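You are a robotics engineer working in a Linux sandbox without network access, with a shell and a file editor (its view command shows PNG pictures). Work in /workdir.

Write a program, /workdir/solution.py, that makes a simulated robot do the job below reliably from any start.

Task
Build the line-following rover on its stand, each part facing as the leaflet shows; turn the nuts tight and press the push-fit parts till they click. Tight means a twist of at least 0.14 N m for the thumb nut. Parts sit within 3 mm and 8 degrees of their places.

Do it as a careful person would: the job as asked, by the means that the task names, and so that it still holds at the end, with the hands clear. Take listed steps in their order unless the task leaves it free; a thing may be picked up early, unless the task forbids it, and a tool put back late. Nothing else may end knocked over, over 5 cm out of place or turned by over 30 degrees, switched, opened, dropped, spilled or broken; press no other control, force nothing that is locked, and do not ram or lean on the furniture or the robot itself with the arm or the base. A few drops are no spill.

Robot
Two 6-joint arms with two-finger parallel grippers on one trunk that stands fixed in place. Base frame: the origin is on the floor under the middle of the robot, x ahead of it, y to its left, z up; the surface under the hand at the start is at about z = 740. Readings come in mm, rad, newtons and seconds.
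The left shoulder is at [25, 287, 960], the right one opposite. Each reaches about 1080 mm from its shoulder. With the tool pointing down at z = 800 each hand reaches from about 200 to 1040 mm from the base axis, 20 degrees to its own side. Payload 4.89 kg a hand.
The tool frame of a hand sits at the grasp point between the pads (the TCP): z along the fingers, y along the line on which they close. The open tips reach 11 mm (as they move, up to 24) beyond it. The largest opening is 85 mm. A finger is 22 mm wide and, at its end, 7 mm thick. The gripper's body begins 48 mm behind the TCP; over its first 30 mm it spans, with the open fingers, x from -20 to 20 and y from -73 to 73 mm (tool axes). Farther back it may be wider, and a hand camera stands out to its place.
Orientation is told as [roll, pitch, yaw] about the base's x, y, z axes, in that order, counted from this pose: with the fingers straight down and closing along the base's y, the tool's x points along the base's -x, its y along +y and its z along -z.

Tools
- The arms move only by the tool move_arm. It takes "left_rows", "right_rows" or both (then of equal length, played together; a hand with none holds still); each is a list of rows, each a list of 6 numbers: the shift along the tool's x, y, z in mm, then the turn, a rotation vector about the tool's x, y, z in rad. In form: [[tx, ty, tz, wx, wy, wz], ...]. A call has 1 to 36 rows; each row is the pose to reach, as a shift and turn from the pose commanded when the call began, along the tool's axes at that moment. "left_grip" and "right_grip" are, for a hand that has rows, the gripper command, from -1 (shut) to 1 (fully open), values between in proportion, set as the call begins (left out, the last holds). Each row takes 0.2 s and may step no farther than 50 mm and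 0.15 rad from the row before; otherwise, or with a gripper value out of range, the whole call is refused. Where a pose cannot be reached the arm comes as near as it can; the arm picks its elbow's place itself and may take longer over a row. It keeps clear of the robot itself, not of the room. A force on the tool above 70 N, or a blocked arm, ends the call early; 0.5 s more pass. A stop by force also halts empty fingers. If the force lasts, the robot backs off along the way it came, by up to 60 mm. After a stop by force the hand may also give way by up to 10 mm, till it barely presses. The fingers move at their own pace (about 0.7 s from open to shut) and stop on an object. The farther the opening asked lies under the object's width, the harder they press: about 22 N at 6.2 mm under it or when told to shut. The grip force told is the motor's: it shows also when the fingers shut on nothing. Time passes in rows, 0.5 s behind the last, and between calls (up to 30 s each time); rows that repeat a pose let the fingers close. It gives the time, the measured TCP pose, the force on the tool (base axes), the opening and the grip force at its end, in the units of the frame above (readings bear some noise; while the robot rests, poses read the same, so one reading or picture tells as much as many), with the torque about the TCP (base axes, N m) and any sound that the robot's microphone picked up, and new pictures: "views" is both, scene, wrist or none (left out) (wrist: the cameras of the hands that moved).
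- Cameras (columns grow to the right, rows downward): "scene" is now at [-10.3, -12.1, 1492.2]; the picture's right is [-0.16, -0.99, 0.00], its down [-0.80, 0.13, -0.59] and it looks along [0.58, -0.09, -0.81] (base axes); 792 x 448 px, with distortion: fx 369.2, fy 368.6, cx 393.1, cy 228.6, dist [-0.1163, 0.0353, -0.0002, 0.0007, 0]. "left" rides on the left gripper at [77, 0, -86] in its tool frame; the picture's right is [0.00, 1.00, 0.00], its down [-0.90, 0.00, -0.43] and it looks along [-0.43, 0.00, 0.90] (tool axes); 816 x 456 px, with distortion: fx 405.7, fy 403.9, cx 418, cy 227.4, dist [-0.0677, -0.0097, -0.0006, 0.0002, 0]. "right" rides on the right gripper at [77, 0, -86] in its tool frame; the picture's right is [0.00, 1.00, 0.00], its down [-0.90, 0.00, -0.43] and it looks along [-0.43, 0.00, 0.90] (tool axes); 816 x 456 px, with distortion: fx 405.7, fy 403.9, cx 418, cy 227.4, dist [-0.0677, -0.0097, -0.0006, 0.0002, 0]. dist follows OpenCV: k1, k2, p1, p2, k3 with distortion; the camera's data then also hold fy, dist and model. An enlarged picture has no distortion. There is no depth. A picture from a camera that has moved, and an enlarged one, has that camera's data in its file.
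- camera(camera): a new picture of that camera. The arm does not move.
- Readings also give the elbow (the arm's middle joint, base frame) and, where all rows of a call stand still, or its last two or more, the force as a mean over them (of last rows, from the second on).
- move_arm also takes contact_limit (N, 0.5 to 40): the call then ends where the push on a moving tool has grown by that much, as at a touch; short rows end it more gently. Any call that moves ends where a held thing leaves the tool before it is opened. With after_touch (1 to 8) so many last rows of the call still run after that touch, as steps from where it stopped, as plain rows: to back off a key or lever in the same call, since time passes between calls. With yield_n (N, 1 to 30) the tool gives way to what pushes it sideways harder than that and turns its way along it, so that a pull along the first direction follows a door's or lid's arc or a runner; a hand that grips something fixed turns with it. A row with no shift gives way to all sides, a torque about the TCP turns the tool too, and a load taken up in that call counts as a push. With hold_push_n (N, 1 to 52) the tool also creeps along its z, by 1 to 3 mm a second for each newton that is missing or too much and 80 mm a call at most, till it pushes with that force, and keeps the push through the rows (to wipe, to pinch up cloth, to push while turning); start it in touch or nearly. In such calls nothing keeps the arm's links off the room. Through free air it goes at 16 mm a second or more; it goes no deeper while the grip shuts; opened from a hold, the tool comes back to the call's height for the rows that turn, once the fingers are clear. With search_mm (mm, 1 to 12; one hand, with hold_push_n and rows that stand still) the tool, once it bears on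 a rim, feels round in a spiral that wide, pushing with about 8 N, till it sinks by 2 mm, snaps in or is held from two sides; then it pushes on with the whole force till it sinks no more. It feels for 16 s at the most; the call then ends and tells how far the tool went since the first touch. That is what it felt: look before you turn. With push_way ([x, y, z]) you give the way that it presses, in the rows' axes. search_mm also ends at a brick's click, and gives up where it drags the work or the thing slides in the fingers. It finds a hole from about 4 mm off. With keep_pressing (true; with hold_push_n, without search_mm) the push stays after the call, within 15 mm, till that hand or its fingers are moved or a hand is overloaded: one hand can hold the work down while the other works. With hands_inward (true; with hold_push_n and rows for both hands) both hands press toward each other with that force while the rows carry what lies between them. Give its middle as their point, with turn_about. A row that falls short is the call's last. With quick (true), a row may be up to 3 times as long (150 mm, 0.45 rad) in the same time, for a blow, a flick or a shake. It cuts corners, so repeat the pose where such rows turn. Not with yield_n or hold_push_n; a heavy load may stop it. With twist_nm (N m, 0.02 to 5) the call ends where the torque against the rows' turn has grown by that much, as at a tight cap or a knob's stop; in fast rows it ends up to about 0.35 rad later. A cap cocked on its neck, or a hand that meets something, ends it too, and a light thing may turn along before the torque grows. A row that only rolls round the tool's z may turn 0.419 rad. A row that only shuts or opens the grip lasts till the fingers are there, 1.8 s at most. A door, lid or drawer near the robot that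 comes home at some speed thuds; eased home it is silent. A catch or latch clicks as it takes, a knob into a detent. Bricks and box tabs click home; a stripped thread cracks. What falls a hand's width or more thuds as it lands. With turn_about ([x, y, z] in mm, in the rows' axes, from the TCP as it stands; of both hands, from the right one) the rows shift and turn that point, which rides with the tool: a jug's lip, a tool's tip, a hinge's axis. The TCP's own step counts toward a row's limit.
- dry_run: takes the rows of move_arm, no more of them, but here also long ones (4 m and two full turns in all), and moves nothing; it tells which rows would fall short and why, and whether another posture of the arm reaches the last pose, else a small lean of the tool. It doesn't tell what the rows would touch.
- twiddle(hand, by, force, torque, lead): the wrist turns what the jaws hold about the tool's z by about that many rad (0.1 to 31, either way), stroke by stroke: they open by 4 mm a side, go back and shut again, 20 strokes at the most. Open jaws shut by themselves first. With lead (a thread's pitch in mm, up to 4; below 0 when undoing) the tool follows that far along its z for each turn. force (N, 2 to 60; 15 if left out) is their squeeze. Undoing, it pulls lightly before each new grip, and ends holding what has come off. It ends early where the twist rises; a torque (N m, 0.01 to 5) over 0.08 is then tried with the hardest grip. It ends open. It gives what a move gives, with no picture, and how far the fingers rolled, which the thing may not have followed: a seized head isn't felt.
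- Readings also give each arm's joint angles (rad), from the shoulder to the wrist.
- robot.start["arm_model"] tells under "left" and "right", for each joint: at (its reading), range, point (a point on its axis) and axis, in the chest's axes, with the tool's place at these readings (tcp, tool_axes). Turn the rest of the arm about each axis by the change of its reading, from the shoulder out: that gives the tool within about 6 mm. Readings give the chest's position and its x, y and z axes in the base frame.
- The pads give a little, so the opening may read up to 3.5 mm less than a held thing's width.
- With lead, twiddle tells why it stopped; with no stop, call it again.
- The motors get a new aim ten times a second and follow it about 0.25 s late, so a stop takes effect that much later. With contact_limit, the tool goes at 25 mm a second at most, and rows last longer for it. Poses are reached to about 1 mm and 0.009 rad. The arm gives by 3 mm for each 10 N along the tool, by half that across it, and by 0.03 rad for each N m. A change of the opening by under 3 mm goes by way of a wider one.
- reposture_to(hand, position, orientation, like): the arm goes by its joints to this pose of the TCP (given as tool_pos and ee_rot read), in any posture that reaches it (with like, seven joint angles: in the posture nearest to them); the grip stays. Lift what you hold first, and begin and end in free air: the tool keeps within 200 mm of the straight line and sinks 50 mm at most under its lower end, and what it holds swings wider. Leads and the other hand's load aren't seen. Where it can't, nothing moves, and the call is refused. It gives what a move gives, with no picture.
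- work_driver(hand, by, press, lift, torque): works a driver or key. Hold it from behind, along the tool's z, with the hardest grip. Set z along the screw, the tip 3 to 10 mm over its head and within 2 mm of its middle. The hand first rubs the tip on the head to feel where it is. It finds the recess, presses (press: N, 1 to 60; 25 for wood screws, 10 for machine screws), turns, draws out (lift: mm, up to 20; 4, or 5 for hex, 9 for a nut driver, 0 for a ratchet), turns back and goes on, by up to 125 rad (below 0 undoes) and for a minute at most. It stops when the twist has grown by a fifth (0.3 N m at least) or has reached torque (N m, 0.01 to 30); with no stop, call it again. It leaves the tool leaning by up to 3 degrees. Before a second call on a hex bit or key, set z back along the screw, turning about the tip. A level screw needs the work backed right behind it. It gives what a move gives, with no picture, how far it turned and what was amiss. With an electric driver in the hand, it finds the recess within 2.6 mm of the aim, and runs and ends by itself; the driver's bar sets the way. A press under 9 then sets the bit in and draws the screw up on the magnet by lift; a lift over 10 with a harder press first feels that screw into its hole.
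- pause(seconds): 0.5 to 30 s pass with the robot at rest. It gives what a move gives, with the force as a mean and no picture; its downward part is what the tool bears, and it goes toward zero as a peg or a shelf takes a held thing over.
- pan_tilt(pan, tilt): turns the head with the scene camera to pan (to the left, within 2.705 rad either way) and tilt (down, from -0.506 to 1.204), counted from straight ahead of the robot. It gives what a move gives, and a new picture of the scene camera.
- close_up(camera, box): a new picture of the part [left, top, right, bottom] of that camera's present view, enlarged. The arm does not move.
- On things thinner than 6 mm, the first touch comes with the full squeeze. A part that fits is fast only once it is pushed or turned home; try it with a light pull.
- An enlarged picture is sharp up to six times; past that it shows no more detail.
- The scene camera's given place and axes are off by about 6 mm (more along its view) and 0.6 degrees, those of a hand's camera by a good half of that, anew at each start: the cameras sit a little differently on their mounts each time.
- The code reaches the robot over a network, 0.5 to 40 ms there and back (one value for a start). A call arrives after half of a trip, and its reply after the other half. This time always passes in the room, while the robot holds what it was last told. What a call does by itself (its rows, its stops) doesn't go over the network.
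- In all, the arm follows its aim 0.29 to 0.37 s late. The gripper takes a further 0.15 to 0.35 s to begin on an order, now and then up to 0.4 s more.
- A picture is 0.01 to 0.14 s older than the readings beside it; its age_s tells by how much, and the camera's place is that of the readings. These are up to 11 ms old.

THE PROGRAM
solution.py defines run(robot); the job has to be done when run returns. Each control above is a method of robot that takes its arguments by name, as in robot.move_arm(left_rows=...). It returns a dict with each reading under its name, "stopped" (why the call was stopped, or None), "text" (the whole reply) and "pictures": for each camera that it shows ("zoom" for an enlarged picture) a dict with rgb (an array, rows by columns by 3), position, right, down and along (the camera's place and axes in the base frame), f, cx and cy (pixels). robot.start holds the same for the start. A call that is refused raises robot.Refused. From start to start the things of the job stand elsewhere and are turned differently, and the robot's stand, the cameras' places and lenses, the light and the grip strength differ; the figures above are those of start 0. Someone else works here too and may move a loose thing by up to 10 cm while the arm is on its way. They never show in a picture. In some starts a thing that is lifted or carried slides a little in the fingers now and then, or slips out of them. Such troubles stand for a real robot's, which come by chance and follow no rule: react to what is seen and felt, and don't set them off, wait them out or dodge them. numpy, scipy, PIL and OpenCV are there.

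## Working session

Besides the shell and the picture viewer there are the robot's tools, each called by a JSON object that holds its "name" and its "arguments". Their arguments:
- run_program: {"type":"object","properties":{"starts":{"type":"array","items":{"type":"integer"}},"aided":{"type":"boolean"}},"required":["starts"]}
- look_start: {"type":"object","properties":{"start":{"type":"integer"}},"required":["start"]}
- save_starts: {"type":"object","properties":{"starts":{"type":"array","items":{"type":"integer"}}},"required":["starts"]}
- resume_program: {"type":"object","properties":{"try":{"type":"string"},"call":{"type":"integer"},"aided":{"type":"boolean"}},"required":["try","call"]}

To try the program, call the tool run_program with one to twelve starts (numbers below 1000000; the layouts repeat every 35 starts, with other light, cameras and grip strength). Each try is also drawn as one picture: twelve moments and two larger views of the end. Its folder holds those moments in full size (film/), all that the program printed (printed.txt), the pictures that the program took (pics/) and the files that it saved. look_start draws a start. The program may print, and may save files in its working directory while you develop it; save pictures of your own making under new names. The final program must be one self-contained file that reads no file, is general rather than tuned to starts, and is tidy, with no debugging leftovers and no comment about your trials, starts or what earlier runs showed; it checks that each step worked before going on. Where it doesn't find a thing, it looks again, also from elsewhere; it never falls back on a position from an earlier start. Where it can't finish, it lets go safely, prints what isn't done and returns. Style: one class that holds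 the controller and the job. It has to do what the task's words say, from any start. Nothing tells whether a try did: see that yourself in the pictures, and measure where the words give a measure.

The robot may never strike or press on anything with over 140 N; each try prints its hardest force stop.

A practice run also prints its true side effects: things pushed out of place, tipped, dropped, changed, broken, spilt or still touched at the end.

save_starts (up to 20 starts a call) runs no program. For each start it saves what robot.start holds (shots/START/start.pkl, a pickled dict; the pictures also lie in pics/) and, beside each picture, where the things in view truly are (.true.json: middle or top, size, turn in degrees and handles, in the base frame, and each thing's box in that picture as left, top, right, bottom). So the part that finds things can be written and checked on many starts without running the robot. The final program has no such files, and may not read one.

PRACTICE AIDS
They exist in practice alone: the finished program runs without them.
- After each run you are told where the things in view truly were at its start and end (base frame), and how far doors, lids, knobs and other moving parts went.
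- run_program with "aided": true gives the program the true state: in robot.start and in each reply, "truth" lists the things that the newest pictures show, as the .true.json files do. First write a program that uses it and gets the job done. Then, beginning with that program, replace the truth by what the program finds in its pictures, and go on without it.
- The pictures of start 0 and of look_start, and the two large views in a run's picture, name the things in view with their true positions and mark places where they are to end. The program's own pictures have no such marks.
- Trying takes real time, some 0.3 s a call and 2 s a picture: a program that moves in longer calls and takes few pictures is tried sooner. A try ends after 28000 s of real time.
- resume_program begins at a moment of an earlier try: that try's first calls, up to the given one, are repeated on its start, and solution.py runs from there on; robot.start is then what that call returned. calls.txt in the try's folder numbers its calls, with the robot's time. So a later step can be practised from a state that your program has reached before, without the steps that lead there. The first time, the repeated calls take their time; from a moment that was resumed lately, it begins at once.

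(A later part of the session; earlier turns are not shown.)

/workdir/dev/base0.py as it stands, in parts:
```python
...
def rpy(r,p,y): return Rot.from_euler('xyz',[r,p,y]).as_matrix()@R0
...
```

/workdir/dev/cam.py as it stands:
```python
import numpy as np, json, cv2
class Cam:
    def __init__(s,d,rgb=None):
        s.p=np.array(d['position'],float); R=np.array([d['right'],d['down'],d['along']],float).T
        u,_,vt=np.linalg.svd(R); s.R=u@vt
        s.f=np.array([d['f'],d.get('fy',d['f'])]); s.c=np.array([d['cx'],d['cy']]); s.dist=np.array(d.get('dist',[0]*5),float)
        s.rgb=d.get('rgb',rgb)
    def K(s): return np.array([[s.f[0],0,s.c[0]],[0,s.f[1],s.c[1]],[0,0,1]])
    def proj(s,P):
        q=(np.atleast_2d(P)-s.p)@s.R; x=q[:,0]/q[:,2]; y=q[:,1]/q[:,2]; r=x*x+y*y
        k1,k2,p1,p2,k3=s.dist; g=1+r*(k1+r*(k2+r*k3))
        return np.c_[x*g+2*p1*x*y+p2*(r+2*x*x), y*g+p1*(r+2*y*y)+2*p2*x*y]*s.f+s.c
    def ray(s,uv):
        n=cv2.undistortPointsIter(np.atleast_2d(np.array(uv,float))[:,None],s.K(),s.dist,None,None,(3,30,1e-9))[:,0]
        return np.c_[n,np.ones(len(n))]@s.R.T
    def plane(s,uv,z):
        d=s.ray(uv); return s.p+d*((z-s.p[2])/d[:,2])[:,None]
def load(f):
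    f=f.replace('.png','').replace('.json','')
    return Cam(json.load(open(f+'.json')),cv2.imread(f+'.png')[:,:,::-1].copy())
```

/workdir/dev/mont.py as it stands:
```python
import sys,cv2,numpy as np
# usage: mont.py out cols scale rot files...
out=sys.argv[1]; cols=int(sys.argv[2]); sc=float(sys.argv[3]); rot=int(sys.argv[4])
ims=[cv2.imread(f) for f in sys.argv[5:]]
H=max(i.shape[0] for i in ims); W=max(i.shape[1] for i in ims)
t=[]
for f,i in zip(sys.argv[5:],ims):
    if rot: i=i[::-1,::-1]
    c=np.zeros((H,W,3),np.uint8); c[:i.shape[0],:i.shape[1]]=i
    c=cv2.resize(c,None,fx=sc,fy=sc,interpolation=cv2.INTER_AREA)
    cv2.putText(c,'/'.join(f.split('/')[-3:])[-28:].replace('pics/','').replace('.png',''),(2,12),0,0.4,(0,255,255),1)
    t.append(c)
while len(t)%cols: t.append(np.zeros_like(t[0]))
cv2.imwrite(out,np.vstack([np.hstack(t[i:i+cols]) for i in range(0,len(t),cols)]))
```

{"name": "run_program", "arguments": {"starts": [0,2,3,4,5,6,7,8], "aided": true}}

```text
start 0: the program ran to its end; ended at 10 s after 9 calls; force stops 0; side effects: none; picture: runs/006_start0/film.png
truly, at the start (base frame, mm): long spacer middle [440.0, 47.0, 755.0], turned -31.0 degrees; long spacer middle [716.0, 307.0, 755.0], turned 11.0 degrees; long spacer middle [451.0, 333.0, 763.0], turned 57.0 degrees; long spacer middle [437.0, 86.0, 755.0], turned 141.0 degrees; top deck middle [841.0, 284.0, 755.0], turned -81.0 degrees; gear motor middle [400.0, 141.0, 750.0], turned -52.0 degrees; rover wheel middle [590.0, 145.0, 776.0], turned -174.0 degrees; line sensor middle [436.0, 295.0, 758.0], turned -158.0 degrees; gear motor middle [495.0, -305.0, 759.0], turned -179.0 degrees; rover wheel middle [590.0, -165.0, 776.0], turned -175.0 degrees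; line sensor middle [397.0, -91.0, 750.0], turned -79.0 degrees; battery cell middle [644.0, 245.0, 757.0], turned 152.0 degrees; battery cell middle [426.0, 0.0, 749.0], turned -65.0 degrees; thumb nut middle [669.0, -150.0, 746.0], turned -95.0 degrees; thumb nut middle [555.0, -357.0, 754.0], turned 36.0 degrees; thumb nut middle [677.0, -315.0, 746.0], turned -126.0 degrees
truly, at the end (base frame, mm): long spacer middle [440.0, 47.0, 755.0], turned -31.0 degrees; long spacer middle [716.0, 307.0, 755.0], turned 11.0 degrees; long spacer middle [451.0, 333.0, 763.0], turned 57.0 degrees; long spacer middle [437.0, 86.0, 755.0], turned 141.0 degrees; top deck middle [841.0, 284.0, 755.0], turned -81.0 degrees; gear motor middle [400.0, 141.0, 750.0], turned -52.0 degrees; rover wheel middle [590.0, 145.0, 776.0], turned -174.0 degrees; line sensor middle [436.0, 295.0, 758.0], turned -158.0 degrees; gear motor middle [495.0, -305.0, 759.0], turned -179.0 degrees; rover wheel middle [590.0, -165.0, 776.0], turned -175.0 degrees; line sensor middle [397.0, -91.0, 750.0], turned -79.0 degrees; battery cell middle [644.0, 245.0, 757.0], turned 152.0 degrees; battery cell middle [426.0, 0.0, 749.0], turned -65.0 degrees; thumb nut middle [669.0, -150.0, 746.0], turned -95.0 degrees; thumb nut middle [555.0, -357.0, 754.0], turned 36.0 degrees; thumb nut middle [677.0, -315.0, 746.0], turned -126.0 degrees

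start 2: the program ran to its end; ended at 11 s after 9 calls; force stops 0; side effects: none; picture: runs/006_start2/film.png
truly, at the start (base frame, mm): long spacer middle [401.0, 312.0, 755.0], turned -101.0 degrees; long spacer middle [427.0, 35.0, 755.0], turned 45.0 degrees; long spacer middle [453.0, 83.0, 755.0], turned -135.0 degrees; long spacer middle [396.0, 251.0, 755.0], turned -36.0 degrees; top deck middle [838.0, 353.0, 755.0], turned 51.0 degrees; gear motor middle [529.0, 215.0, 759.0], turned -169.0 degrees; rover wheel middle [590.0, 245.0, 776.0], turned -175.0 degrees; line sensor middle [559.0, 404.0, 758.0], turned 78.0 degrees; gear motor middle [528.0, -10.0, 752.0], turned -97.0 degrees; rover wheel middle [590.0, -65.0, 776.0], turned -175.0 degrees; line sensor middle [409.0, -165.0, 747.0], turned -115.0 degrees; battery cell middle [427.0, 181.0, 749.0], turned -115.0 degrees; battery cell middle [460.0, 481.0, 754.0], turned -176.0 degrees; thumb nut middle [683.0, -170.0, 746.0], turned 21.0 degrees; thumb nut middle [539.0, -250.0, 754.0], turned -31.0 degrees; thumb nut middle [476.0, -138.0, 754.0], turned 6.0 degrees
truly, at the end (base frame, mm): long spacer middle [401.0, 312.0, 755.0], turned -101.0 degrees; long spacer middle [427.0, 35.0, 755.0], turned 45.0 degrees; long spacer middle [453.0, 83.0, 755.0], turned -135.0 degrees; long spacer middle [396.0, 251.0, 755.0], turned -36.0 degrees; top deck middle [838.0, 353.0, 755.0], turned 51.0 degrees; gear motor middle [529.0, 215.0, 759.0], turned -169.0 degrees; rover wheel middle [590.0, 245.0, 776.0], turned -175.0 degrees; line sensor middle [559.0, 404.0, 758.0], turned 78.0 degrees; gear motor middle [528.0, -10.0, 752.0], turned -97.0 degrees; rover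 wheel middle [590.0, -65.0, 776.0], turned -175.0 degrees; line sensor middle [409.0, -165.0, 747.0], turned -115.0 degrees; battery cell middle [427.0, 181.0, 749.0], turned -115.0 degrees; battery cell middle [460.0, 481.0, 754.0], turned -176.0 degrees; thumb nut middle [683.0, -170.0, 746.0], turned 21.0 degrees; thumb nut middle [539.0, -250.0, 754.0], turned -31.0 degrees; thumb nut middle [476.0, -138.0, 754.0], turned 6.0 degrees

start 3: the program ran to its end; ended at 11 s after 9 calls; force stops 0; side effects: none; picture: runs/006_start3/film.png
truly, at the start (base frame, mm): long spacer middle [840.0, 514.0, 755.0], turned -66.0 degrees; long spacer middle [586.0, 173.0, 755.0], turned -90.0 degrees; long spacer middle [566.0, 506.0, 755.0], turned 109.0 degrees; long spacer middle [577.0, 306.0, 763.0], turned 3.0 degrees; top deck middle [998.0, 359.0, 755.0], turned 43.0 degrees; gear motor middle [560.0, 129.0, 751.0], turned 103.0 degrees; rover wheel middle [740.0, 295.0, 776.0], turned -178.0 degrees; line sensor middle [889.0, 518.0, 750.0], turned -20.0 degrees; gear motor middle [562.0, -95.0, 757.0], turned -69.0 degrees; rover wheel middle [740.0, -15.0, 776.0], turned -175.0 degrees; line sensor middle [843.0, -213.0, 750.0], turned -27.0 degrees; battery cell middle [869.0, 351.0, 749.0], turned 143.0 degrees; battery cell middle [585.0, 448.0, 757.0], turned 15.0 degrees; thumb nut middle [548.0, -177.0, 746.0], turned -9.0 degrees; thumb nut middle [833.0, 16.0, 746.0], turned -108.0 degrees; thumb nut middle [590.0, 13.0, 754.0], turned 83.0 degrees
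truly, at the end (base frame, mm): long spacer middle [840.0, 514.0, 755.0], turned -66.0 degrees; long spacer middle [586.0, 173.0, 755.0], turned -90.0 degrees; long spacer middle [577.0, 306.0, 763.0], turned 3.0 degrees; top deck middle [998.0, 359.0, 755.0], turned 43.0 degrees; gear motor middle [560.0, 129.0, 751.0], turned 103.0 degrees; rover wheel middle [740.0, 295.0, 776.0], turned -178.0 degrees; line sensor middle [889.0, 518.0, 750.0], turned -20.0 degrees; gear motor middle [562.0, -95.0, 757.0], turned -69.0 degrees; rover wheel middle [740.0, -15.0, 776.0], turned -175.0 degrees; line sensor middle [843.0, -213.0, 750.0], turned -27.0 degrees; battery cell middle [869.0, 351.0, 749.0], turned 143.0 degrees; battery cell middle [585.0, 448.0, 757.0], turned 15.0 degrees; thumb nut middle [548.0, -177.0, 746.0], turned -9.0 degrees; thumb nut middle [833.0, 16.0, 746.0], turned -108.0 degrees; thumb nut middle [590.0, 13.0, 754.0], turned 83.0 degrees; thumb nut middle [627.0, -248.0, 750.0], turned 4.0 degrees
short left (array([-85.95,  -2.  ,   1.31]), array([ 0.0038, -0.002 ,  0.0008]))
short right (array([-121.35,   -0.3 ,   -0.69]), array([-0.0019, -0.005 ,  0.0026]))

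start 4: the program ran to its end; ended at 10 s after 9 calls; force stops 0; side effects: none; picture: runs/006_start4/film.png
truly, at the start (base frame, mm): long spacer middle [490.0, 364.0, 755.0], turned -20.0 degrees; long spacer middle [488.0, 168.0, 755.0], turned -24.0 degrees; long spacer middle [899.0, 146.0, 755.0], turned 98.0 degrees; long spacer middle [625.0, 421.0, 755.0], turned 23.0 degrees; top deck middle [837.0, 369.0, 748.0], turned 135.0 degrees; gear motor middle [534.0, 377.0, 759.0], turned 9.0 degrees; rover wheel middle [688.0, 194.0, 776.0], turned -178.0 degrees; line sensor middle [742.0, 132.0, 747.0], turned -63.0 degrees; gear motor middle [642.0, -62.0, 756.0], turned 135.0 degrees; rover wheel middle [690.0, -115.0, 776.0], turned -175.0 degrees; line sensor middle [707.0, -285.0, 758.0], turned 111.0 degrees; battery cell middle [526.0, 256.0, 757.0], turned -18.0 degrees; battery cell middle [587.0, 431.0, 754.0], turned 9.0 degrees; thumb nut middle [644.0, -167.0, 754.0], turned 58.0 degrees; thumb nut middle [601.0, -422.0, 746.0], turned 148.0 degrees; thumb nut middle [782.0, -51.0, 746.0], turned 104.0 degrees
truly, at the end (base frame, mm): long spacer middle [490.0, 364.0, 755.0], turned -20.0 degrees; long spacer middle [488.0, 168.0, 755.0], turned -24.0 degrees; long spacer middle [899.0, 146.0, 755.0], turned 98.0 degrees; long spacer middle [625.0, 421.0, 755.0], turned 23.0 degrees; top deck middle [837.0, 369.0, 748.0], turned 135.0 degrees; gear motor middle [534.0, 377.0, 759.0], turned 9.0 degrees; rover wheel middle [688.0, 194.0, 776.0], turned -178.0 degrees; line sensor middle [742.0, 132.0, 747.0], turned -63.0 degrees; gear motor middle [642.0, -62.0, 756.0], turned 135.0 degrees; rover wheel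 middle [690.0, -115.0, 776.0], turned -175.0 degrees; line sensor middle [707.0, -285.0, 758.0], turned 111.0 degrees; battery cell middle [526.0, 256.0, 757.0], turned -18.0 degrees; thumb nut middle [644.0, -167.0, 754.0], turned 58.0 degrees; thumb nut middle [601.0, -422.0, 746.0], turned 148.0 degrees; thumb nut middle [782.0, -51.0, 746.0], turned 104.0 degrees; thumb nut middle [488.0, -119.0, 746.0], turned 88.0 degrees
short left (array([-19.05,   1.2 ,  -1.09]), array([ 0.   , -0.003,  0.   ]))
short right (array([-36.55,  -1.9 ,   0.21]), array([ 0.   , -0.005,  0.002]))

start 5: the program ran to its end; ended at 10 s after 9 calls; force stops 0; side effects: none; picture: runs/006_start5/film.png
truly, at the start (base frame, mm): long spacer middle [692.0, 173.0, 755.0], turned 80.0 degrees; long spacer middle [490.0, 198.0, 763.0], turned -45.0 degrees; long spacer middle [400.0, 225.0, 755.0], turned 74.0 degrees; long spacer middle [682.0, 325.0, 755.0], turned 160.0 degrees; top deck middle [791.0, 106.0, 758.0], turned 177.0 degrees; gear motor middle [629.0, 40.0, 756.0], turned 122.0 degrees; rover wheel middle [590.0, 95.0, 776.0], turned -175.0 degrees; line sensor middle [411.0, 131.0, 750.0], turned 129.0 degrees; gear motor middle [659.0, -403.0, 756.0], turned 130.0 degrees; rover wheel middle [590.0, -215.0, 776.0], turned -178.0 degrees; line sensor middle [692.0, -272.0, 750.0], turned -134.0 degrees; battery cell middle [434.0, -43.0, 749.0], turned 157.0 degrees; battery cell middle [698.0, 211.0, 749.0], turned -52.0 degrees; thumb nut middle [440.0, -304.0, 754.0], turned 10.0 degrees; thumb nut middle [523.0, -147.0, 746.0], turned 173.0 degrees; thumb nut middle [619.0, -157.0, 746.0], turned -62.0 degrees
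truly, at the end (base frame, mm): long spacer middle [692.0, 173.0, 755.0], turned 80.0 degrees; long spacer middle [490.0, 198.0, 763.0], turned -45.0 degrees; long spacer middle [400.0, 225.0, 755.0], turned 74.0 degrees; long spacer middle [682.0, 325.0, 755.0], turned 160.0 degrees; top deck middle [791.0, 106.0, 758.0], turned 177.0 degrees; gear motor middle [629.0, 40.0, 756.0], turned 122.0 degrees; rover wheel middle [590.0, 95.0, 776.0], turned -175.0 degrees; line sensor middle [411.0, 131.0, 750.0], turned 129.0 degrees; gear motor middle [659.0, -403.0, 756.0], turned 130.0 degrees; rover wheel middle [590.0, -215.0, 776.0], turned -178.0 degrees; line sensor middle [692.0, -272.0, 750.0], turned -134.0 degrees; battery cell middle [434.0, -43.0, 749.0], turned 157.0 degrees; battery cell middle [698.0, 211.0, 749.0], turned -52.0 degrees; thumb nut middle [440.0, -304.0, 754.0], turned 10.0 degrees; thumb nut middle [523.0, -147.0, 746.0], turned 173.0 degrees; thumb nut middle [619.0, -157.0, 746.0], turned -62.0 degrees

start 6: the program ran to its end; ended at 11 s after 9 calls; force stops 0; side effects: none; picture: runs/006_start6/film.png
truly, at the start (base frame, mm): long spacer middle [582.0, 40.0, 755.0], turned -30.0 degrees; long spacer middle [724.0, 80.0, 755.0], turned -56.0 degrees; long spacer middle [410.0, 250.0, 746.0], turned 89.0 degrees; long spacer middle [843.0, 217.0, 755.0], turned -78.0 degrees; top deck middle [727.0, 163.0, 760.0], turned -172.0 degrees; gear motor middle [441.0, 158.0, 759.0], turned -18.0 degrees; rover wheel middle [590.0, 95.0, 776.0], turned -177.0 degrees; line sensor middle [784.0, 268.0, 750.0], turned -43.0 degrees; gear motor middle [425.0, -145.0, 755.0], turned 58.0 degrees; rover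 wheel middle [575.0, -209.0, 776.0], turned -176.0 degrees; line sensor middle [510.0, -458.0, 747.0], turned -55.0 degrees; battery cell middle [509.0, 298.0, 757.0], turned 58.0 degrees; battery cell middle [447.0, 69.0, 757.0], turned 15.0 degrees; thumb nut middle [671.0, -356.0, 746.0], turned 93.0 degrees; thumb nut middle [528.0, -319.0, 754.0], turned -132.0 degrees; thumb nut middle [729.0, -451.0, 746.0], turned -44.0 degrees
truly, at the end (base frame, mm): long spacer middle [582.0, 40.0, 755.0], turned -30.0 degrees; long spacer middle [724.0, 80.0, 755.0], turned -56.0 degrees; long spacer middle [410.0, 250.0, 746.0], turned 89.0 degrees; long spacer middle [843.0, 217.0, 755.0], turned -78.0 degrees; top deck middle [727.0, 163.0, 760.0], turned -172.0 degrees; gear motor middle [441.0, 158.0, 759.0], turned -18.0 degrees; rover wheel middle [590.0, 95.0, 776.0], turned -177.0 degrees; line sensor middle [784.0, 268.0, 750.0], turned -43.0 degrees; gear motor middle [425.0, -145.0, 755.0], turned 58.0 degrees; rover wheel middle [575.0, -209.0, 776.0], turned -176.0 degrees; line sensor middle [510.0, -458.0, 747.0], turned -55.0 degrees; battery cell middle [509.0, 298.0, 757.0], turned 58.0 degrees; battery cell middle [447.0, 69.0, 757.0], turned 15.0 degrees; thumb nut middle [671.0, -356.0, 746.0], turned 93.0 degrees; thumb nut middle [528.0, -319.0, 754.0], turned -132.0 degrees; thumb nut middle [729.0, -451.0, 746.0], turned -44.0 degrees

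start 7: the program ran to its end; ended at 10 s after 9 calls; force stops 0; side effects: none; picture: runs/006_start7/film.png
truly, at the start (base frame, mm): long spacer middle [649.0, 334.0, 763.0], turned 45.0 degrees; long spacer middle [620.0, 116.0, 763.0], turned 102.0 degrees; long spacer middle [620.0, 81.0, 755.0], turned -139.0 degrees; long spacer middle [856.0, 57.0, 755.0], turned -42.0 degrees; top deck middle [884.0, 196.0, 759.0], turned 163.0 degrees; gear motor middle [528.0, 19.0, 751.0], turned -121.0 degrees; rover wheel middle [690.0, 145.0, 776.0], turned -176.0 degrees; line sensor middle [507.0, 173.0, 747.0], turned 78.0 degrees; gear motor middle [816.0, -208.0, 751.0], turned -113.0 degrees; rover wheel middle [690.0, -165.0, 776.0], turned -172.0 degrees; line sensor middle [580.0, -267.0, 758.0], turned -165.0 degrees; battery cell middle [482.0, 374.0, 749.0], turned -39.0 degrees; battery cell middle [832.0, 335.0, 749.0], turned -97.0 degrees; thumb nut middle [488.0, -275.0, 746.0], turned -135.0 degrees; thumb nut middle [649.0, -448.0, 746.0], turned 76.0 degrees; thumb nut middle [827.0, -109.0, 746.0], turned 101.0 degrees
truly, at the end (base frame, mm): long spacer middle [649.0, 334.0, 763.0], turned 45.0 degrees; long spacer middle [620.0, 116.0, 763.0], turned 102.0 degrees; long spacer middle [620.0, 81.0, 755.0], turned -139.0 degrees; long spacer middle [856.0, 57.0, 755.0], turned -42.0 degrees; top deck middle [884.0, 196.0, 759.0], turned 163.0 degrees; gear motor middle [528.0, 19.0, 751.0], turned -121.0 degrees; rover wheel middle [690.0, 145.0, 776.0], turned -176.0 degrees; line sensor middle [507.0, 173.0, 747.0], turned 78.0 degrees; gear motor middle [816.0, -208.0, 751.0], turned -113.0 degrees;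 rover wheel middle [690.0, -165.0, 776.0], turned -172.0 degrees; line sensor middle [580.0, -267.0, 758.0], turned -165.0 degrees; battery cell middle [482.0, 374.0, 749.0], turned -39.0 degrees; battery cell middle [832.0, 335.0, 749.0], turned -97.0 degrees; thumb nut middle [488.0, -275.0, 746.0], turned -135.0 degrees; thumb nut middle [649.0, -448.0, 746.0], turned 76.0 degrees; thumb nut middle [827.0, -109.0, 746.0], turned 101.0 degrees
short left (array([-31.15,  -3.2 ,  -1.89]), array([ 0.   , -0.001,  0.   ]))
short right (array([-26.95,   0.  ,   0.81]), array([-0.0029, -0.003 ,  0.0009]))

start 8: the program ran to its end; ended at 10 s after 9 calls; force stops 0; side effects: none; picture: runs/006_start8/film.png
truly, at the start (base frame, mm): long spacer middle [692.0, -121.0, 755.0], turned -25.0 degrees; long spacer middle [886.0, 220.0, 755.0], turned -98.0 degrees; long spacer middle [654.0, 164.0, 755.0], turned -30.0 degrees; long spacer middle [878.0, 184.0, 755.0], turned -19.0 degrees; top deck middle [787.0, 152.0, 760.0], turned 178.0 degrees; gear motor middle [426.0, 292.0, 759.0], turned 32.0 degrees; rover wheel middle [582.0, 142.0, 776.0], turned -174.0 degrees; line sensor middle [511.0, 340.0, 758.0], turned -133.0 degrees; gear motor middle [560.0, -318.0, 759.0], turned -45.0 degrees; rover wheel middle [566.0, -160.0, 776.0], turned -177.0 degrees; line sensor middle [520.0, -223.0, 758.0], turned -25.0 degrees; battery cell middle [643.0, 310.0, 754.0], turned -106.0 degrees; battery cell middle [440.0, 76.0, 754.0], turned -155.0 degrees; thumb nut middle [435.0, -60.0, 746.0], turned -152.0 degrees; thumb nut middle [643.0, -107.0, 746.0], turned -24.0 degrees; thumb nut middle [751.0, -171.0, 746.0], turned -154.0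 degrees
truly, at the end (base frame, mm): long spacer middle [692.0, -121.0, 755.0], turned -25.0 degrees; long spacer middle [886.0, 220.0, 755.0], turned -98.0 degrees; long spacer middle [654.0, 164.0, 755.0], turned -30.0 degrees; long spacer middle [878.0, 184.0, 755.0], turned -19.0 degrees; top deck middle [787.0, 152.0, 760.0], turned 178.0 degrees; gear motor middle [426.0, 292.0, 759.0], turned 32.0 degrees; rover wheel middle [582.0, 142.0, 776.0], turned -174.0 degrees; line sensor middle [511.0, 340.0, 758.0], turned -133.0 degrees; gear motor middle [560.0, -318.0, 759.0], turned -45.0 degrees; rover wheel middle [566.0, -160.0, 776.0], turned -177.0 degrees; line sensor middle [520.0, -223.0, 758.0], turned -25.0 degrees; battery cell middle [643.0, 310.0, 754.0], turned -106.0 degrees; battery cell middle [440.0, 76.0, 754.0], turned -155.0 degrees; thumb nut middle [435.0, -60.0, 746.0], turned -152.0 degrees; thumb nut middle [643.0, -107.0, 746.0], turned -24.0 degrees; thumb nut middle [751.0, -171.0, 746.0], turned -154.0 degrees
```

```bash
cd /workdir; cat > dev/ortho.py <<'EOF'
import sys,pickle,glob,cv2,numpy as np
sys.path.insert(0,'dev')
from cam import *
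def ortho(log,tags=('zoom',),mm=1.25):
    T=[t for e in log for t in (e['truth'] if isinstance(e['truth'],list) else (e['truth'] or {}).get('things',[]))]
    W=np.unique([t['centre'] for t in T if 'wheel' in t['name']],axis=0); S=W.mean(0)
    xs=np.arange(400,-240,-mm)+S[0]; ys=np.arange(490,-490,-mm)+S[1]
    X,Y=np.meshgrid(xs,ys,indexing='ij'); P=np.c_[X.ravel(),Y.ravel(),np.full(X.size,748)]
    out=np.zeros(X.shape+(3,),np.uint8)
    for e in log[::-1]:
        if e['tag'] in tags:
            c=Cam(e['pic']); uv=c.proj(P).reshape(X.shape+(2,)).astype(np.float32)
            h,w=c.rgb.shape[:2]; m=(uv[...,0]>0)&(uv[...,0]<w-1)&(uv[...,1]>0)&(uv[...,1]<h-1)
            out[m]=cv2.remap(c.rgb,uv,None,cv2.INTER_CUBIC)[m]
    return out[:,:,::-1].copy()
if __name__=='__main__':
    t=[]
    for s in sys.argv[2:]:
        f=sorted(glob.glob(f'runs/*_start{s}/log.pkl'))[-1]
        o=ortho(pickle.load(open(f,'rb'))); cv2.putText(o,s,(5,25),0,0.9,(0,0,255),2); t.append(o)
    cv2.imwrite(sys.argv[1],np.vstack([np.hstack(t[i:i+2]) for i in range(0,len(t),2)]))
EOF
python3 dev/ortho.py tmp/a.png 0 2 3 4; python3 dev/ortho.py tmp/b.png 5 6 7 8; python3 - <<'EOF'
import pickle,glob
seen=set()
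for s in (0,2,3,4,5,6,7,8):
  log=pickle.load(open(f'runs/006_start{s}/log.pkl','rb'))
  T={(t['name'],tuple(t['centre'])):t for e in log for t in (e['truth'] if isinstance(e['truth'],list) else e['truth']['things'])}
  print(s,len(T),[(t['name'],t['centre'],t['tilt']) for t in T.values() if t['name'].split()[-1] not in('spacer','deck','motor','wheel','cell','nut') and t['name']!='line sensor'])
  for t in T.values():
    if t['name'] not in seen: seen.add(t['name']); print('   ',t['name'],t['size'])
EOF
```

```text
0 16 []
    long spacer [12.0, 12.0, 30.0]
    top deck [116.0, 100.0, 16.0]
    gear motor [21.0, 55.0, 22.0]
    rover wheel [55.0, 55.0, 20.0]
    line sensor [15.0, 21.0, 20.0]
    battery cell [18.0, 64.0, 18.0]
    thumb nut [21.0, 21.0, 13.0]
2 16 []
3 16 []
4 16 []
5 16 []
6 16 []
7 16 []
8 16 []
```

View /workdir/tmp/a.png

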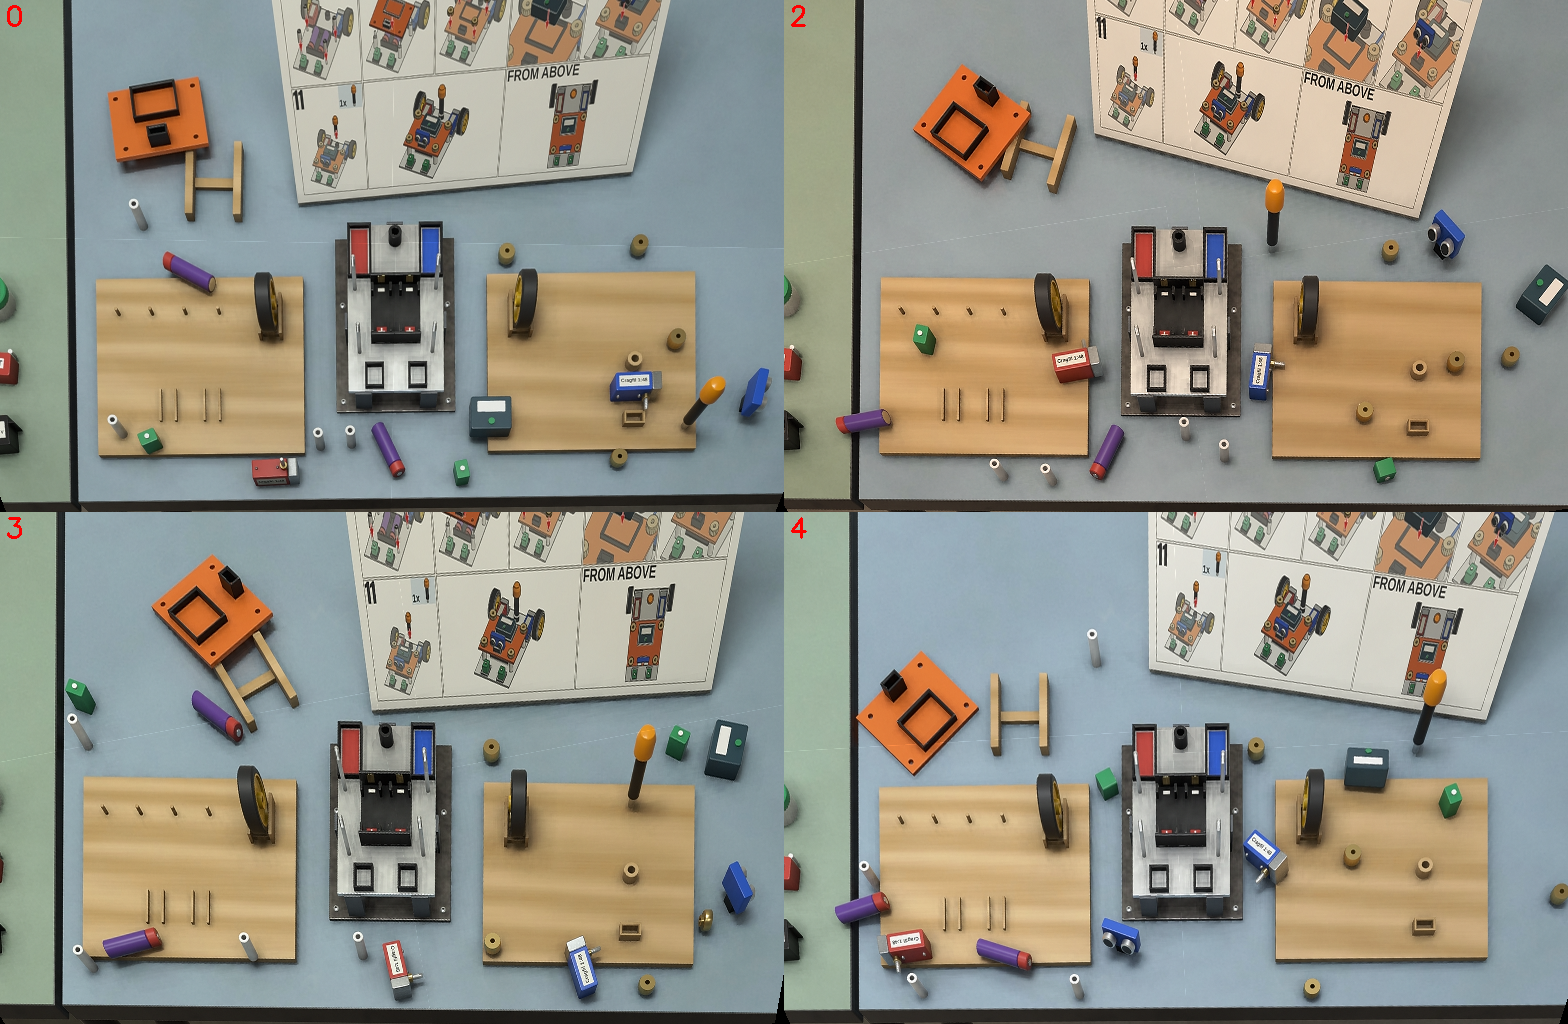

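View /workdir/tmp/b.png

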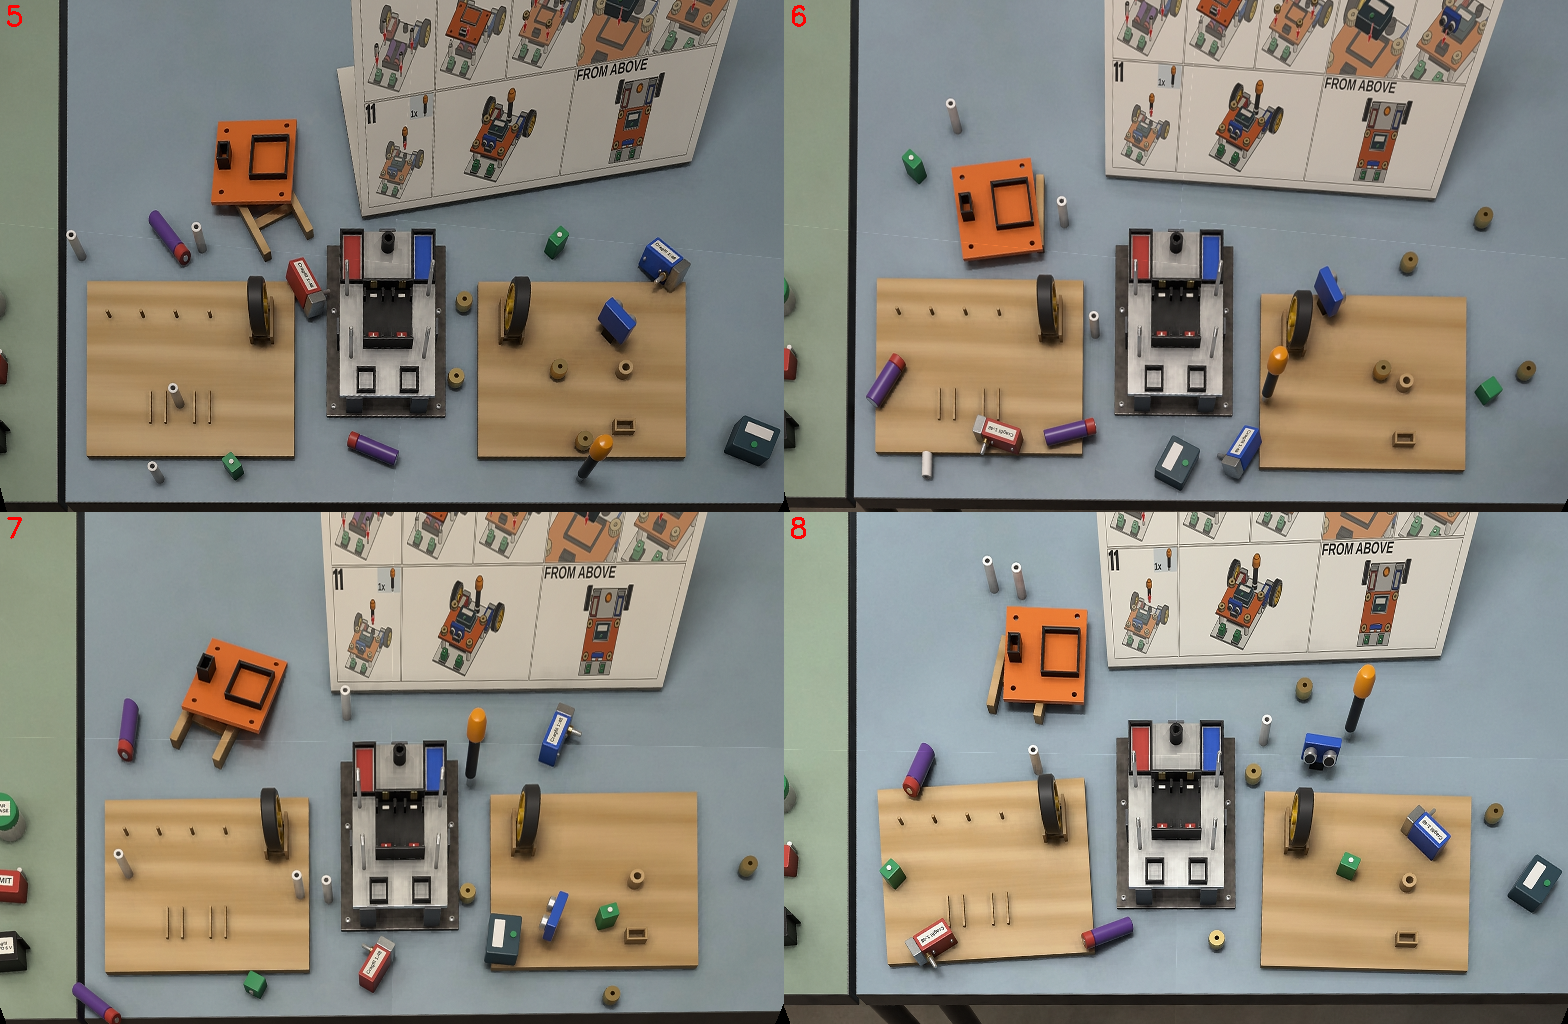

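```bash
cd /workdir; cat > dev/ba.py <<'EOF'
import sys,pickle,cv2,numpy as np,itertools
sys.path.insert(0,'dev')
from cam import *
from base0 import rpy,Rot
from scipy.optimize import least_squares
log=[e for e in pickle.load(open('runs/005_start1/log.pkl','rb')) if e['tag']=='ch' and e['h']=='right']
V=[]
sift=cv2.SIFT_create(3000,contrastThreshold=0.02,enable_precise_upscale=True)
for i,e in enumerate(log):
    for p in e['pics']:
        c=Cam(p); g=cv2.cvtColor(c.rgb,cv2.COLOR_RGB2GRAY)
        k,d=sift.detectAndCompute(g,None); V.append((i,c,np.array([x.pt for x in k]),d))
    c=Cam(e['pics'][0]); tp=np.array(e['r']['right_tool_pos']); R=rpy(*e['r']['right_ee_rot'])
    print(i,np.round(c.p-tp-R@[77,0,-86],2),np.round(tp-e['cmd'][0],2), np.round(Cam(e['pics'][1]).p-c.p,2), np.round(Rot.from_matrix(R.T@c.R).as_rotvec(),4))
M=[]
bf=cv2.BFMatcher()
for (i,a,ka,da),(j,b,kb,db) in itertools.combinations(V,2):
    if i==j or abs(a.f[0]-b.f[0])>100: continue
    m=[x for x,y in bf.knnMatch(da,db,2) if x.distance<0.7*y.distance]
    if not m: continue
    ra=a.ray(ka[[x.queryIdx for x in m]]); rb=b.ray(kb[[x.trainIdx for x in m]])
    M.append((i,j,ra@a.R,rb@b.R))
cams=[Cam(e['pics'][0]) for e in log]
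def res(x,per=None,full=False):
    out=[]
    P=[];RR=[]
    for i,c in enumerate(cams):
        p=c.p+c.R@x[:3]; R=c.R@Rot.from_rotvec(x[3:6]/200).as_matrix()
        if per: d=x[6+6*i:12+6*i]; p=p+d[:3]; R=Rot.from_rotvec(d[3:]/200).as_matrix()@R
        P.append(p);RR.append(R)
    for i,j,a,b in M:
        n=np.cross(a@RR[i].T,b@RR[j].T); n/=np.linalg.norm(n,axis=1)[:,None]; out.append(n@(P[j]-P[i]))
    if full: return out
    return np.concatenate(out+([x[6:]*0.1] if per else []))
r=res(np.zeros(6),full=True); M=[(i,j,a[abs(q)<8],b[abs(q)<8]) for (i,j,a,b),q in zip(M,r)]
s=least_squares(res,np.zeros(6),loss='cauchy',f_scale=0.5); print(s.x,np.median(abs(s.fun)),len(s.fun))
s=least_squares(lambda x:res(x,1),np.r_[s.x,np.zeros(6*len(cams))],loss='cauchy',f_scale=0.3); print(s.x[:6],np.median(abs(s.fun)))
print(np.round(s.x[6:].reshape(-1,6),2))
pickle.dump(s.x,open('tmp/ba.pkl','wb'))
EOF
time python3 dev/ba.py
```

```text
0 [ 1.46 -0.36  0.58] [-0.82  0.6   1.48] [0.  0.  0.1] [-0.3492 -0.3491  1.5439]
1 [ 0.93 -0.07  0.75] [-0.4   0.9   1.62] [0.1 0.  0. ] [-0.3496 -0.3496  1.5428]
2 [1.58 0.08 0.62] [ 0.01 -1.5  -0.33] [0. 0. 0.] [-0.3476 -0.3511  1.5438]
3 [ 1.49 -0.34  0.35] [-0.27 -0.65  0.05] [0. 0. 0.] [-0.349  -0.35    1.5427]
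4 [ 0.98 -0.1   0.6 ] [-0.38  0.1  -0.25] [0. 0. 0.] [-0.3477 -0.3496  1.5443]
5 [ 0.88 -0.09  0.76] [-0.13 -0.79  0.06] [0.  0.1 0. ] [-0.3475 -0.3504  1.5432]
6 [0.86 0.07 0.43] [-0.91 -0.26  0.38] [0.  0.1 0. ] [-0.3472 -0.3494  1.5439]
7 [0.81 0.12 0.33] [-0.35  0.26 -0.15] [0. 0. 0.] [-0.349  -0.348   1.5429]
8 [ 1.5  -0.56  0.55] [ 0.23 -0.15 -0.45] [0. 0. 0.] [-0.3491 -0.3487  1.5435]
9 [ 1.28 -0.54  0.61] [ 0.32 -0.3  -0.95] [0. 0. 0.] [-0.3488 -0.3489  1.5436]
10 [ 1.3  -0.26  0.68] [-0.73  0.59  0.16] [0.  0.  0.1] [-0.3491 -0.3487  1.5442]
11 [ 0.93 -0.24  0.69] [-0.81  0.36  0.08] [0. 0. 0.] [-0.3488 -0.3497  1.5427]
[ 0.83581091  2.13650608 22.99231752  1.50388408 -0.63418383 -1.06970801] 0.2524322770947518 3823
[ 1.86992035e-01 -6.85093877e-01  2.51486180e+02  1.34104182e+00
 -2.47130318e-01 -1.37777853e-01] 4.801085868608395e-05
[[  1.12  -0.29 -11.21  -0.    -0.     0.  ]
 [  4.06  -1.05 -10.65  -0.     0.    -0.  ]
 [  4.77   1.06  -6.98   0.     0.     0.  ]
 [ -0.71   0.4    0.36   0.     0.     0.  ]
 [ -0.48  -0.38   0.46  -0.     0.     0.  ]
 [ -0.66   0.27   0.11   0.     0.     0.  ]
 [  0.43  -0.32   0.02  -0.    -0.    -0.  ]
 [  0.15  -1.02   0.56  -0.    -0.     0.  ]
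 [ -1.51   0.84   0.61   0.     0.    -0.  ]
 [ -1.38   1.14   1.     0.     0.    -0.  ]
 [  0.13   0.14  -0.3    0.    -0.     0.  ]
 [ -0.36  -0.72  -0.05  -0.     0.    -0.  ]]
real	0m39.931s
user	0m47.256s
sys	0m1.005s
```

```bash
cd /workdir; cat > dev/rect.py <<'EOF'
import sys,pickle,cv2,numpy as np
sys.path.insert(0,'dev')
from cam import *
def rect(c,x0,x1,y0,y1,z,s=6,grid=10):
    xs=np.arange(x0,x1,1/s); ys=np.arange(y1,y0,-1/s)
    Y,X=np.meshgrid(ys,xs,indexing='ij'); P=np.c_[X.ravel(),Y.ravel(),np.full(X.size,z)]
    uv=c.proj(P).reshape(X.shape+(2,)).astype(np.float32)
    o=cv2.remap(c.rgb,uv,None,cv2.INTER_CUBIC)[:,:,::-1].copy()
    for x in range(int(np.ceil(x0/grid)*grid),int(x1),grid):
        cv2.line(o,(int((x-x0)*s),0),(int((x-x0)*s),8),(0,0,255)); cv2.putText(o,str(x),(int((x-x0)*s)-12,20),0,0.4,(0,0,255))
    for y in range(int(np.ceil(y0/grid)*grid),int(y1),grid):
        cv2.line(o,(0,int((y1-y)*s)),(8,int((y1-y)*s)),(0,0,255)); cv2.putText(o,str(y),(10,int((y1-y)*s)+4),0,0.4,(0,0,255))
    return o
EOF
python3 dev/mont.py tmp/a.png 2 1 0 tmp/v/ch6.png tmp/v/ch5.png tmp/v/ch3.png tmp/v/ch2.png
```

```text
(no output)
```

View /workdir/tmp/a.png

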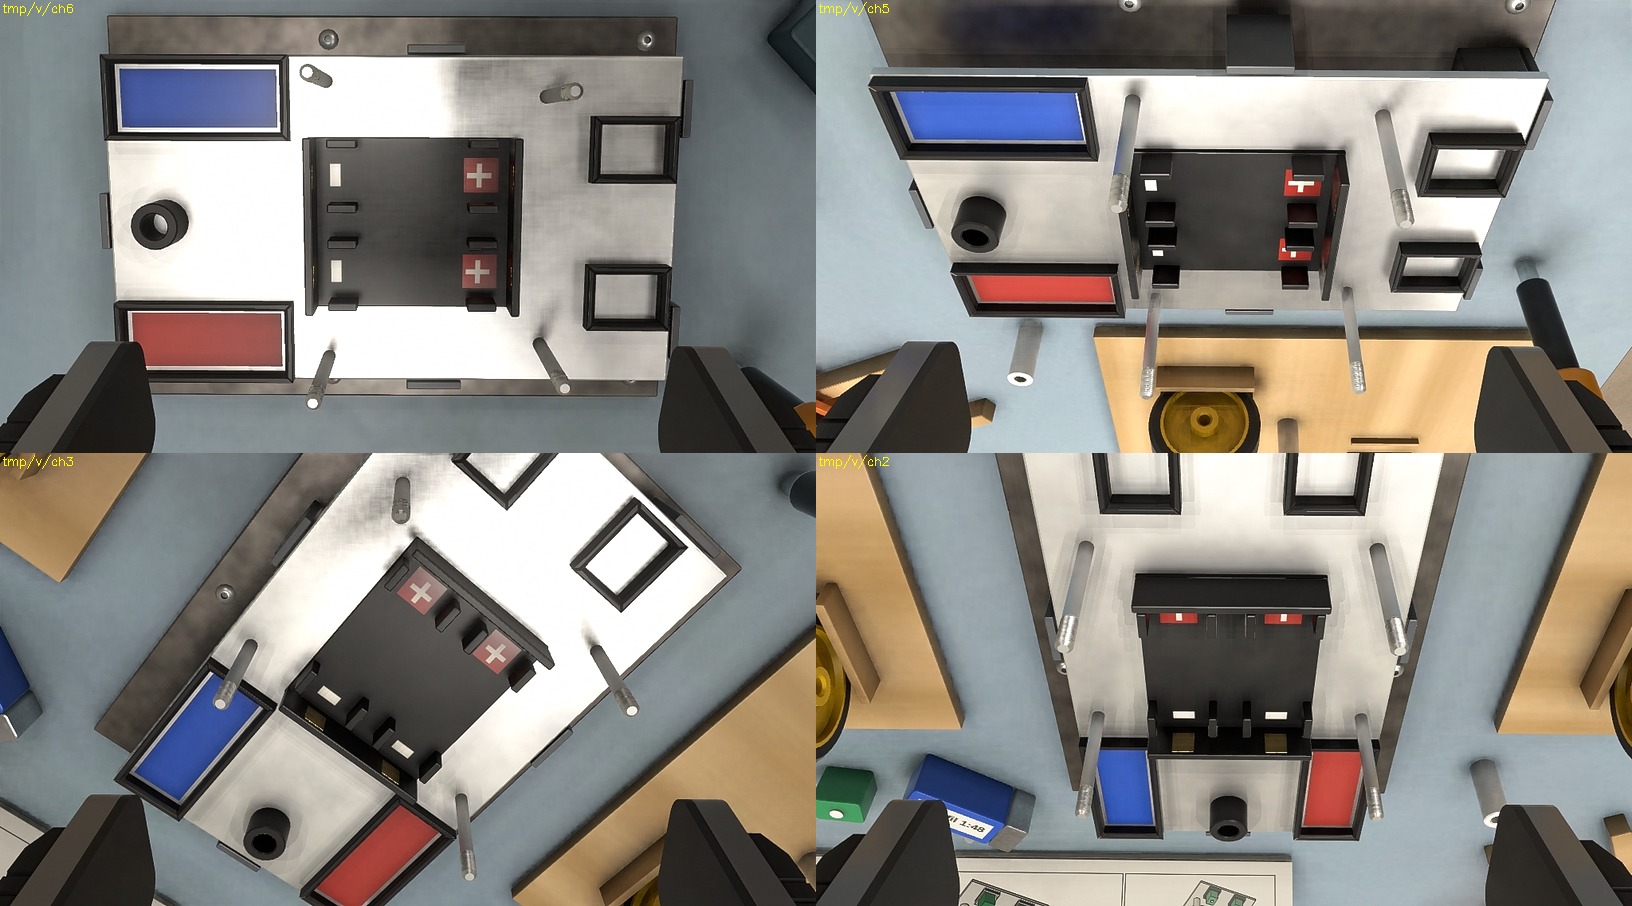

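```bash
cd /workdir; cat > tmp/t1.py <<'EOF'
import sys,pickle,cv2,numpy as np
sys.path.insert(0,'dev')
from cam import *
from rect import rect
log=[e for e in pickle.load(open('runs/005_start1/log.pkl','rb')) if e['tag']=='ch' and e['h']=='right']
Z=[Cam(e['pics'][1]) for e in log]
def tri(obs):
    A=np.zeros((3,3));b=np.zeros(3)
    for i,uv in obs:
        d=Z[i].ray(uv)[0]; d/=np.linalg.norm(d); M=np.eye(3)-np.outer(d,d); A+=M;b+=M@Z[i].p
    p=np.linalg.solve(A,b); return np.round(p,1),[round(float(np.linalg.norm(Z[i].proj(p)[0]-uv)),1) for i,uv in obs]
print('minusR',tri([(6,(335,175)),(5,(1150-816,185)),(3,(329,694-453)),(2,(1184-816,715-453))]))
print('minusL',tri([(6,(336,271)),(5,(1158-816,253)),(3,(402,748-453)),(2,(1276-816,716-453))]))
print('studBR',tri([(6,(306,72)),(5,(1117-816,206)),(3,(220,702-453)),(2,(1083-816,813-453))]))
print('studFR',tri([(6,(576,92)),(5,(1406-816,222)),(3,(401,516-453)),(2,(1064-816,648-453))]))
print('studBL',tri([(6,(313,403)),(5,(1146-816,395)),(3,(468,875-453)),(2,(1378-816,814-453))]))
print('studFL',tri([(6,(565,388)),(5,(1360-816,390)),(3,(631,710-453)),(2,(1400-816,649-453))]))
print('mast',tri([(6,(154,226)),(5,(976-816,234)),(3,(263,840-453)),(2,(1228-816,823-453))]))
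print('sockR corner',tri([(6,(289,141)),(5,(1098-816,160)),(3,(277,705-453))]))
print('plate corner',tri([(6,(682,58)),(5,(1550-816,78))]))
print('holder corner',tri([(6,(520,316)),(5,(1330-816,300)),(3,(554,668-453)),(2,(1331-816,607-453))]))
print('sensor sock',tri([(6,(583,331)),(5,(1390-816,291)),(3,(622,611-453)),(2,(1373-816,515-453))]))
cv2.imwrite('tmp/a.png',rect(Z[6],570,790,-75,55,778,s=6))
EOF
python3 tmp/t1.py
```

```text
minusR (array([705.6, -27.1, 775.3]), [0.3, 1.6, 2.1, 1.2])
minusL (array([705.6,   6.6, 776.2]), [0.9, 1.7, 2.2, 1.3])
studBR (array([709.2, -59.5, 815.9]), [0.7, 0.8, 1.4, 1.4])
studFR (array([632.8, -53.8, 816.8]), [1.4, 0.8, 0.9, 0.3])
studBL (array([709.7,  39. , 816.3]), [0.8, 0.8, 2.0, 1.4])
studFL (array([633.3,  34.1, 817.1]), [0.5, 0.6, 1.2, 1.0])
mast (array([766.5, -10.6, 782.3]), [0.7, 1.7, 2.0, 1.5])
sockR corner (array([721. , -39. , 775.9]), [0.4, 2.4, 2.4])
plate corner (array([585.8, -66.6, 771.1]), [0.7, 0.9])
holder corner (array([643.2,  19.7, 788.7]), [1.1, 1.2, 3.4, 1.2])
sensor sock (array([617.9,  29.1, 777.1]), [2.5, 1.2, 3.0, 4.7])
```

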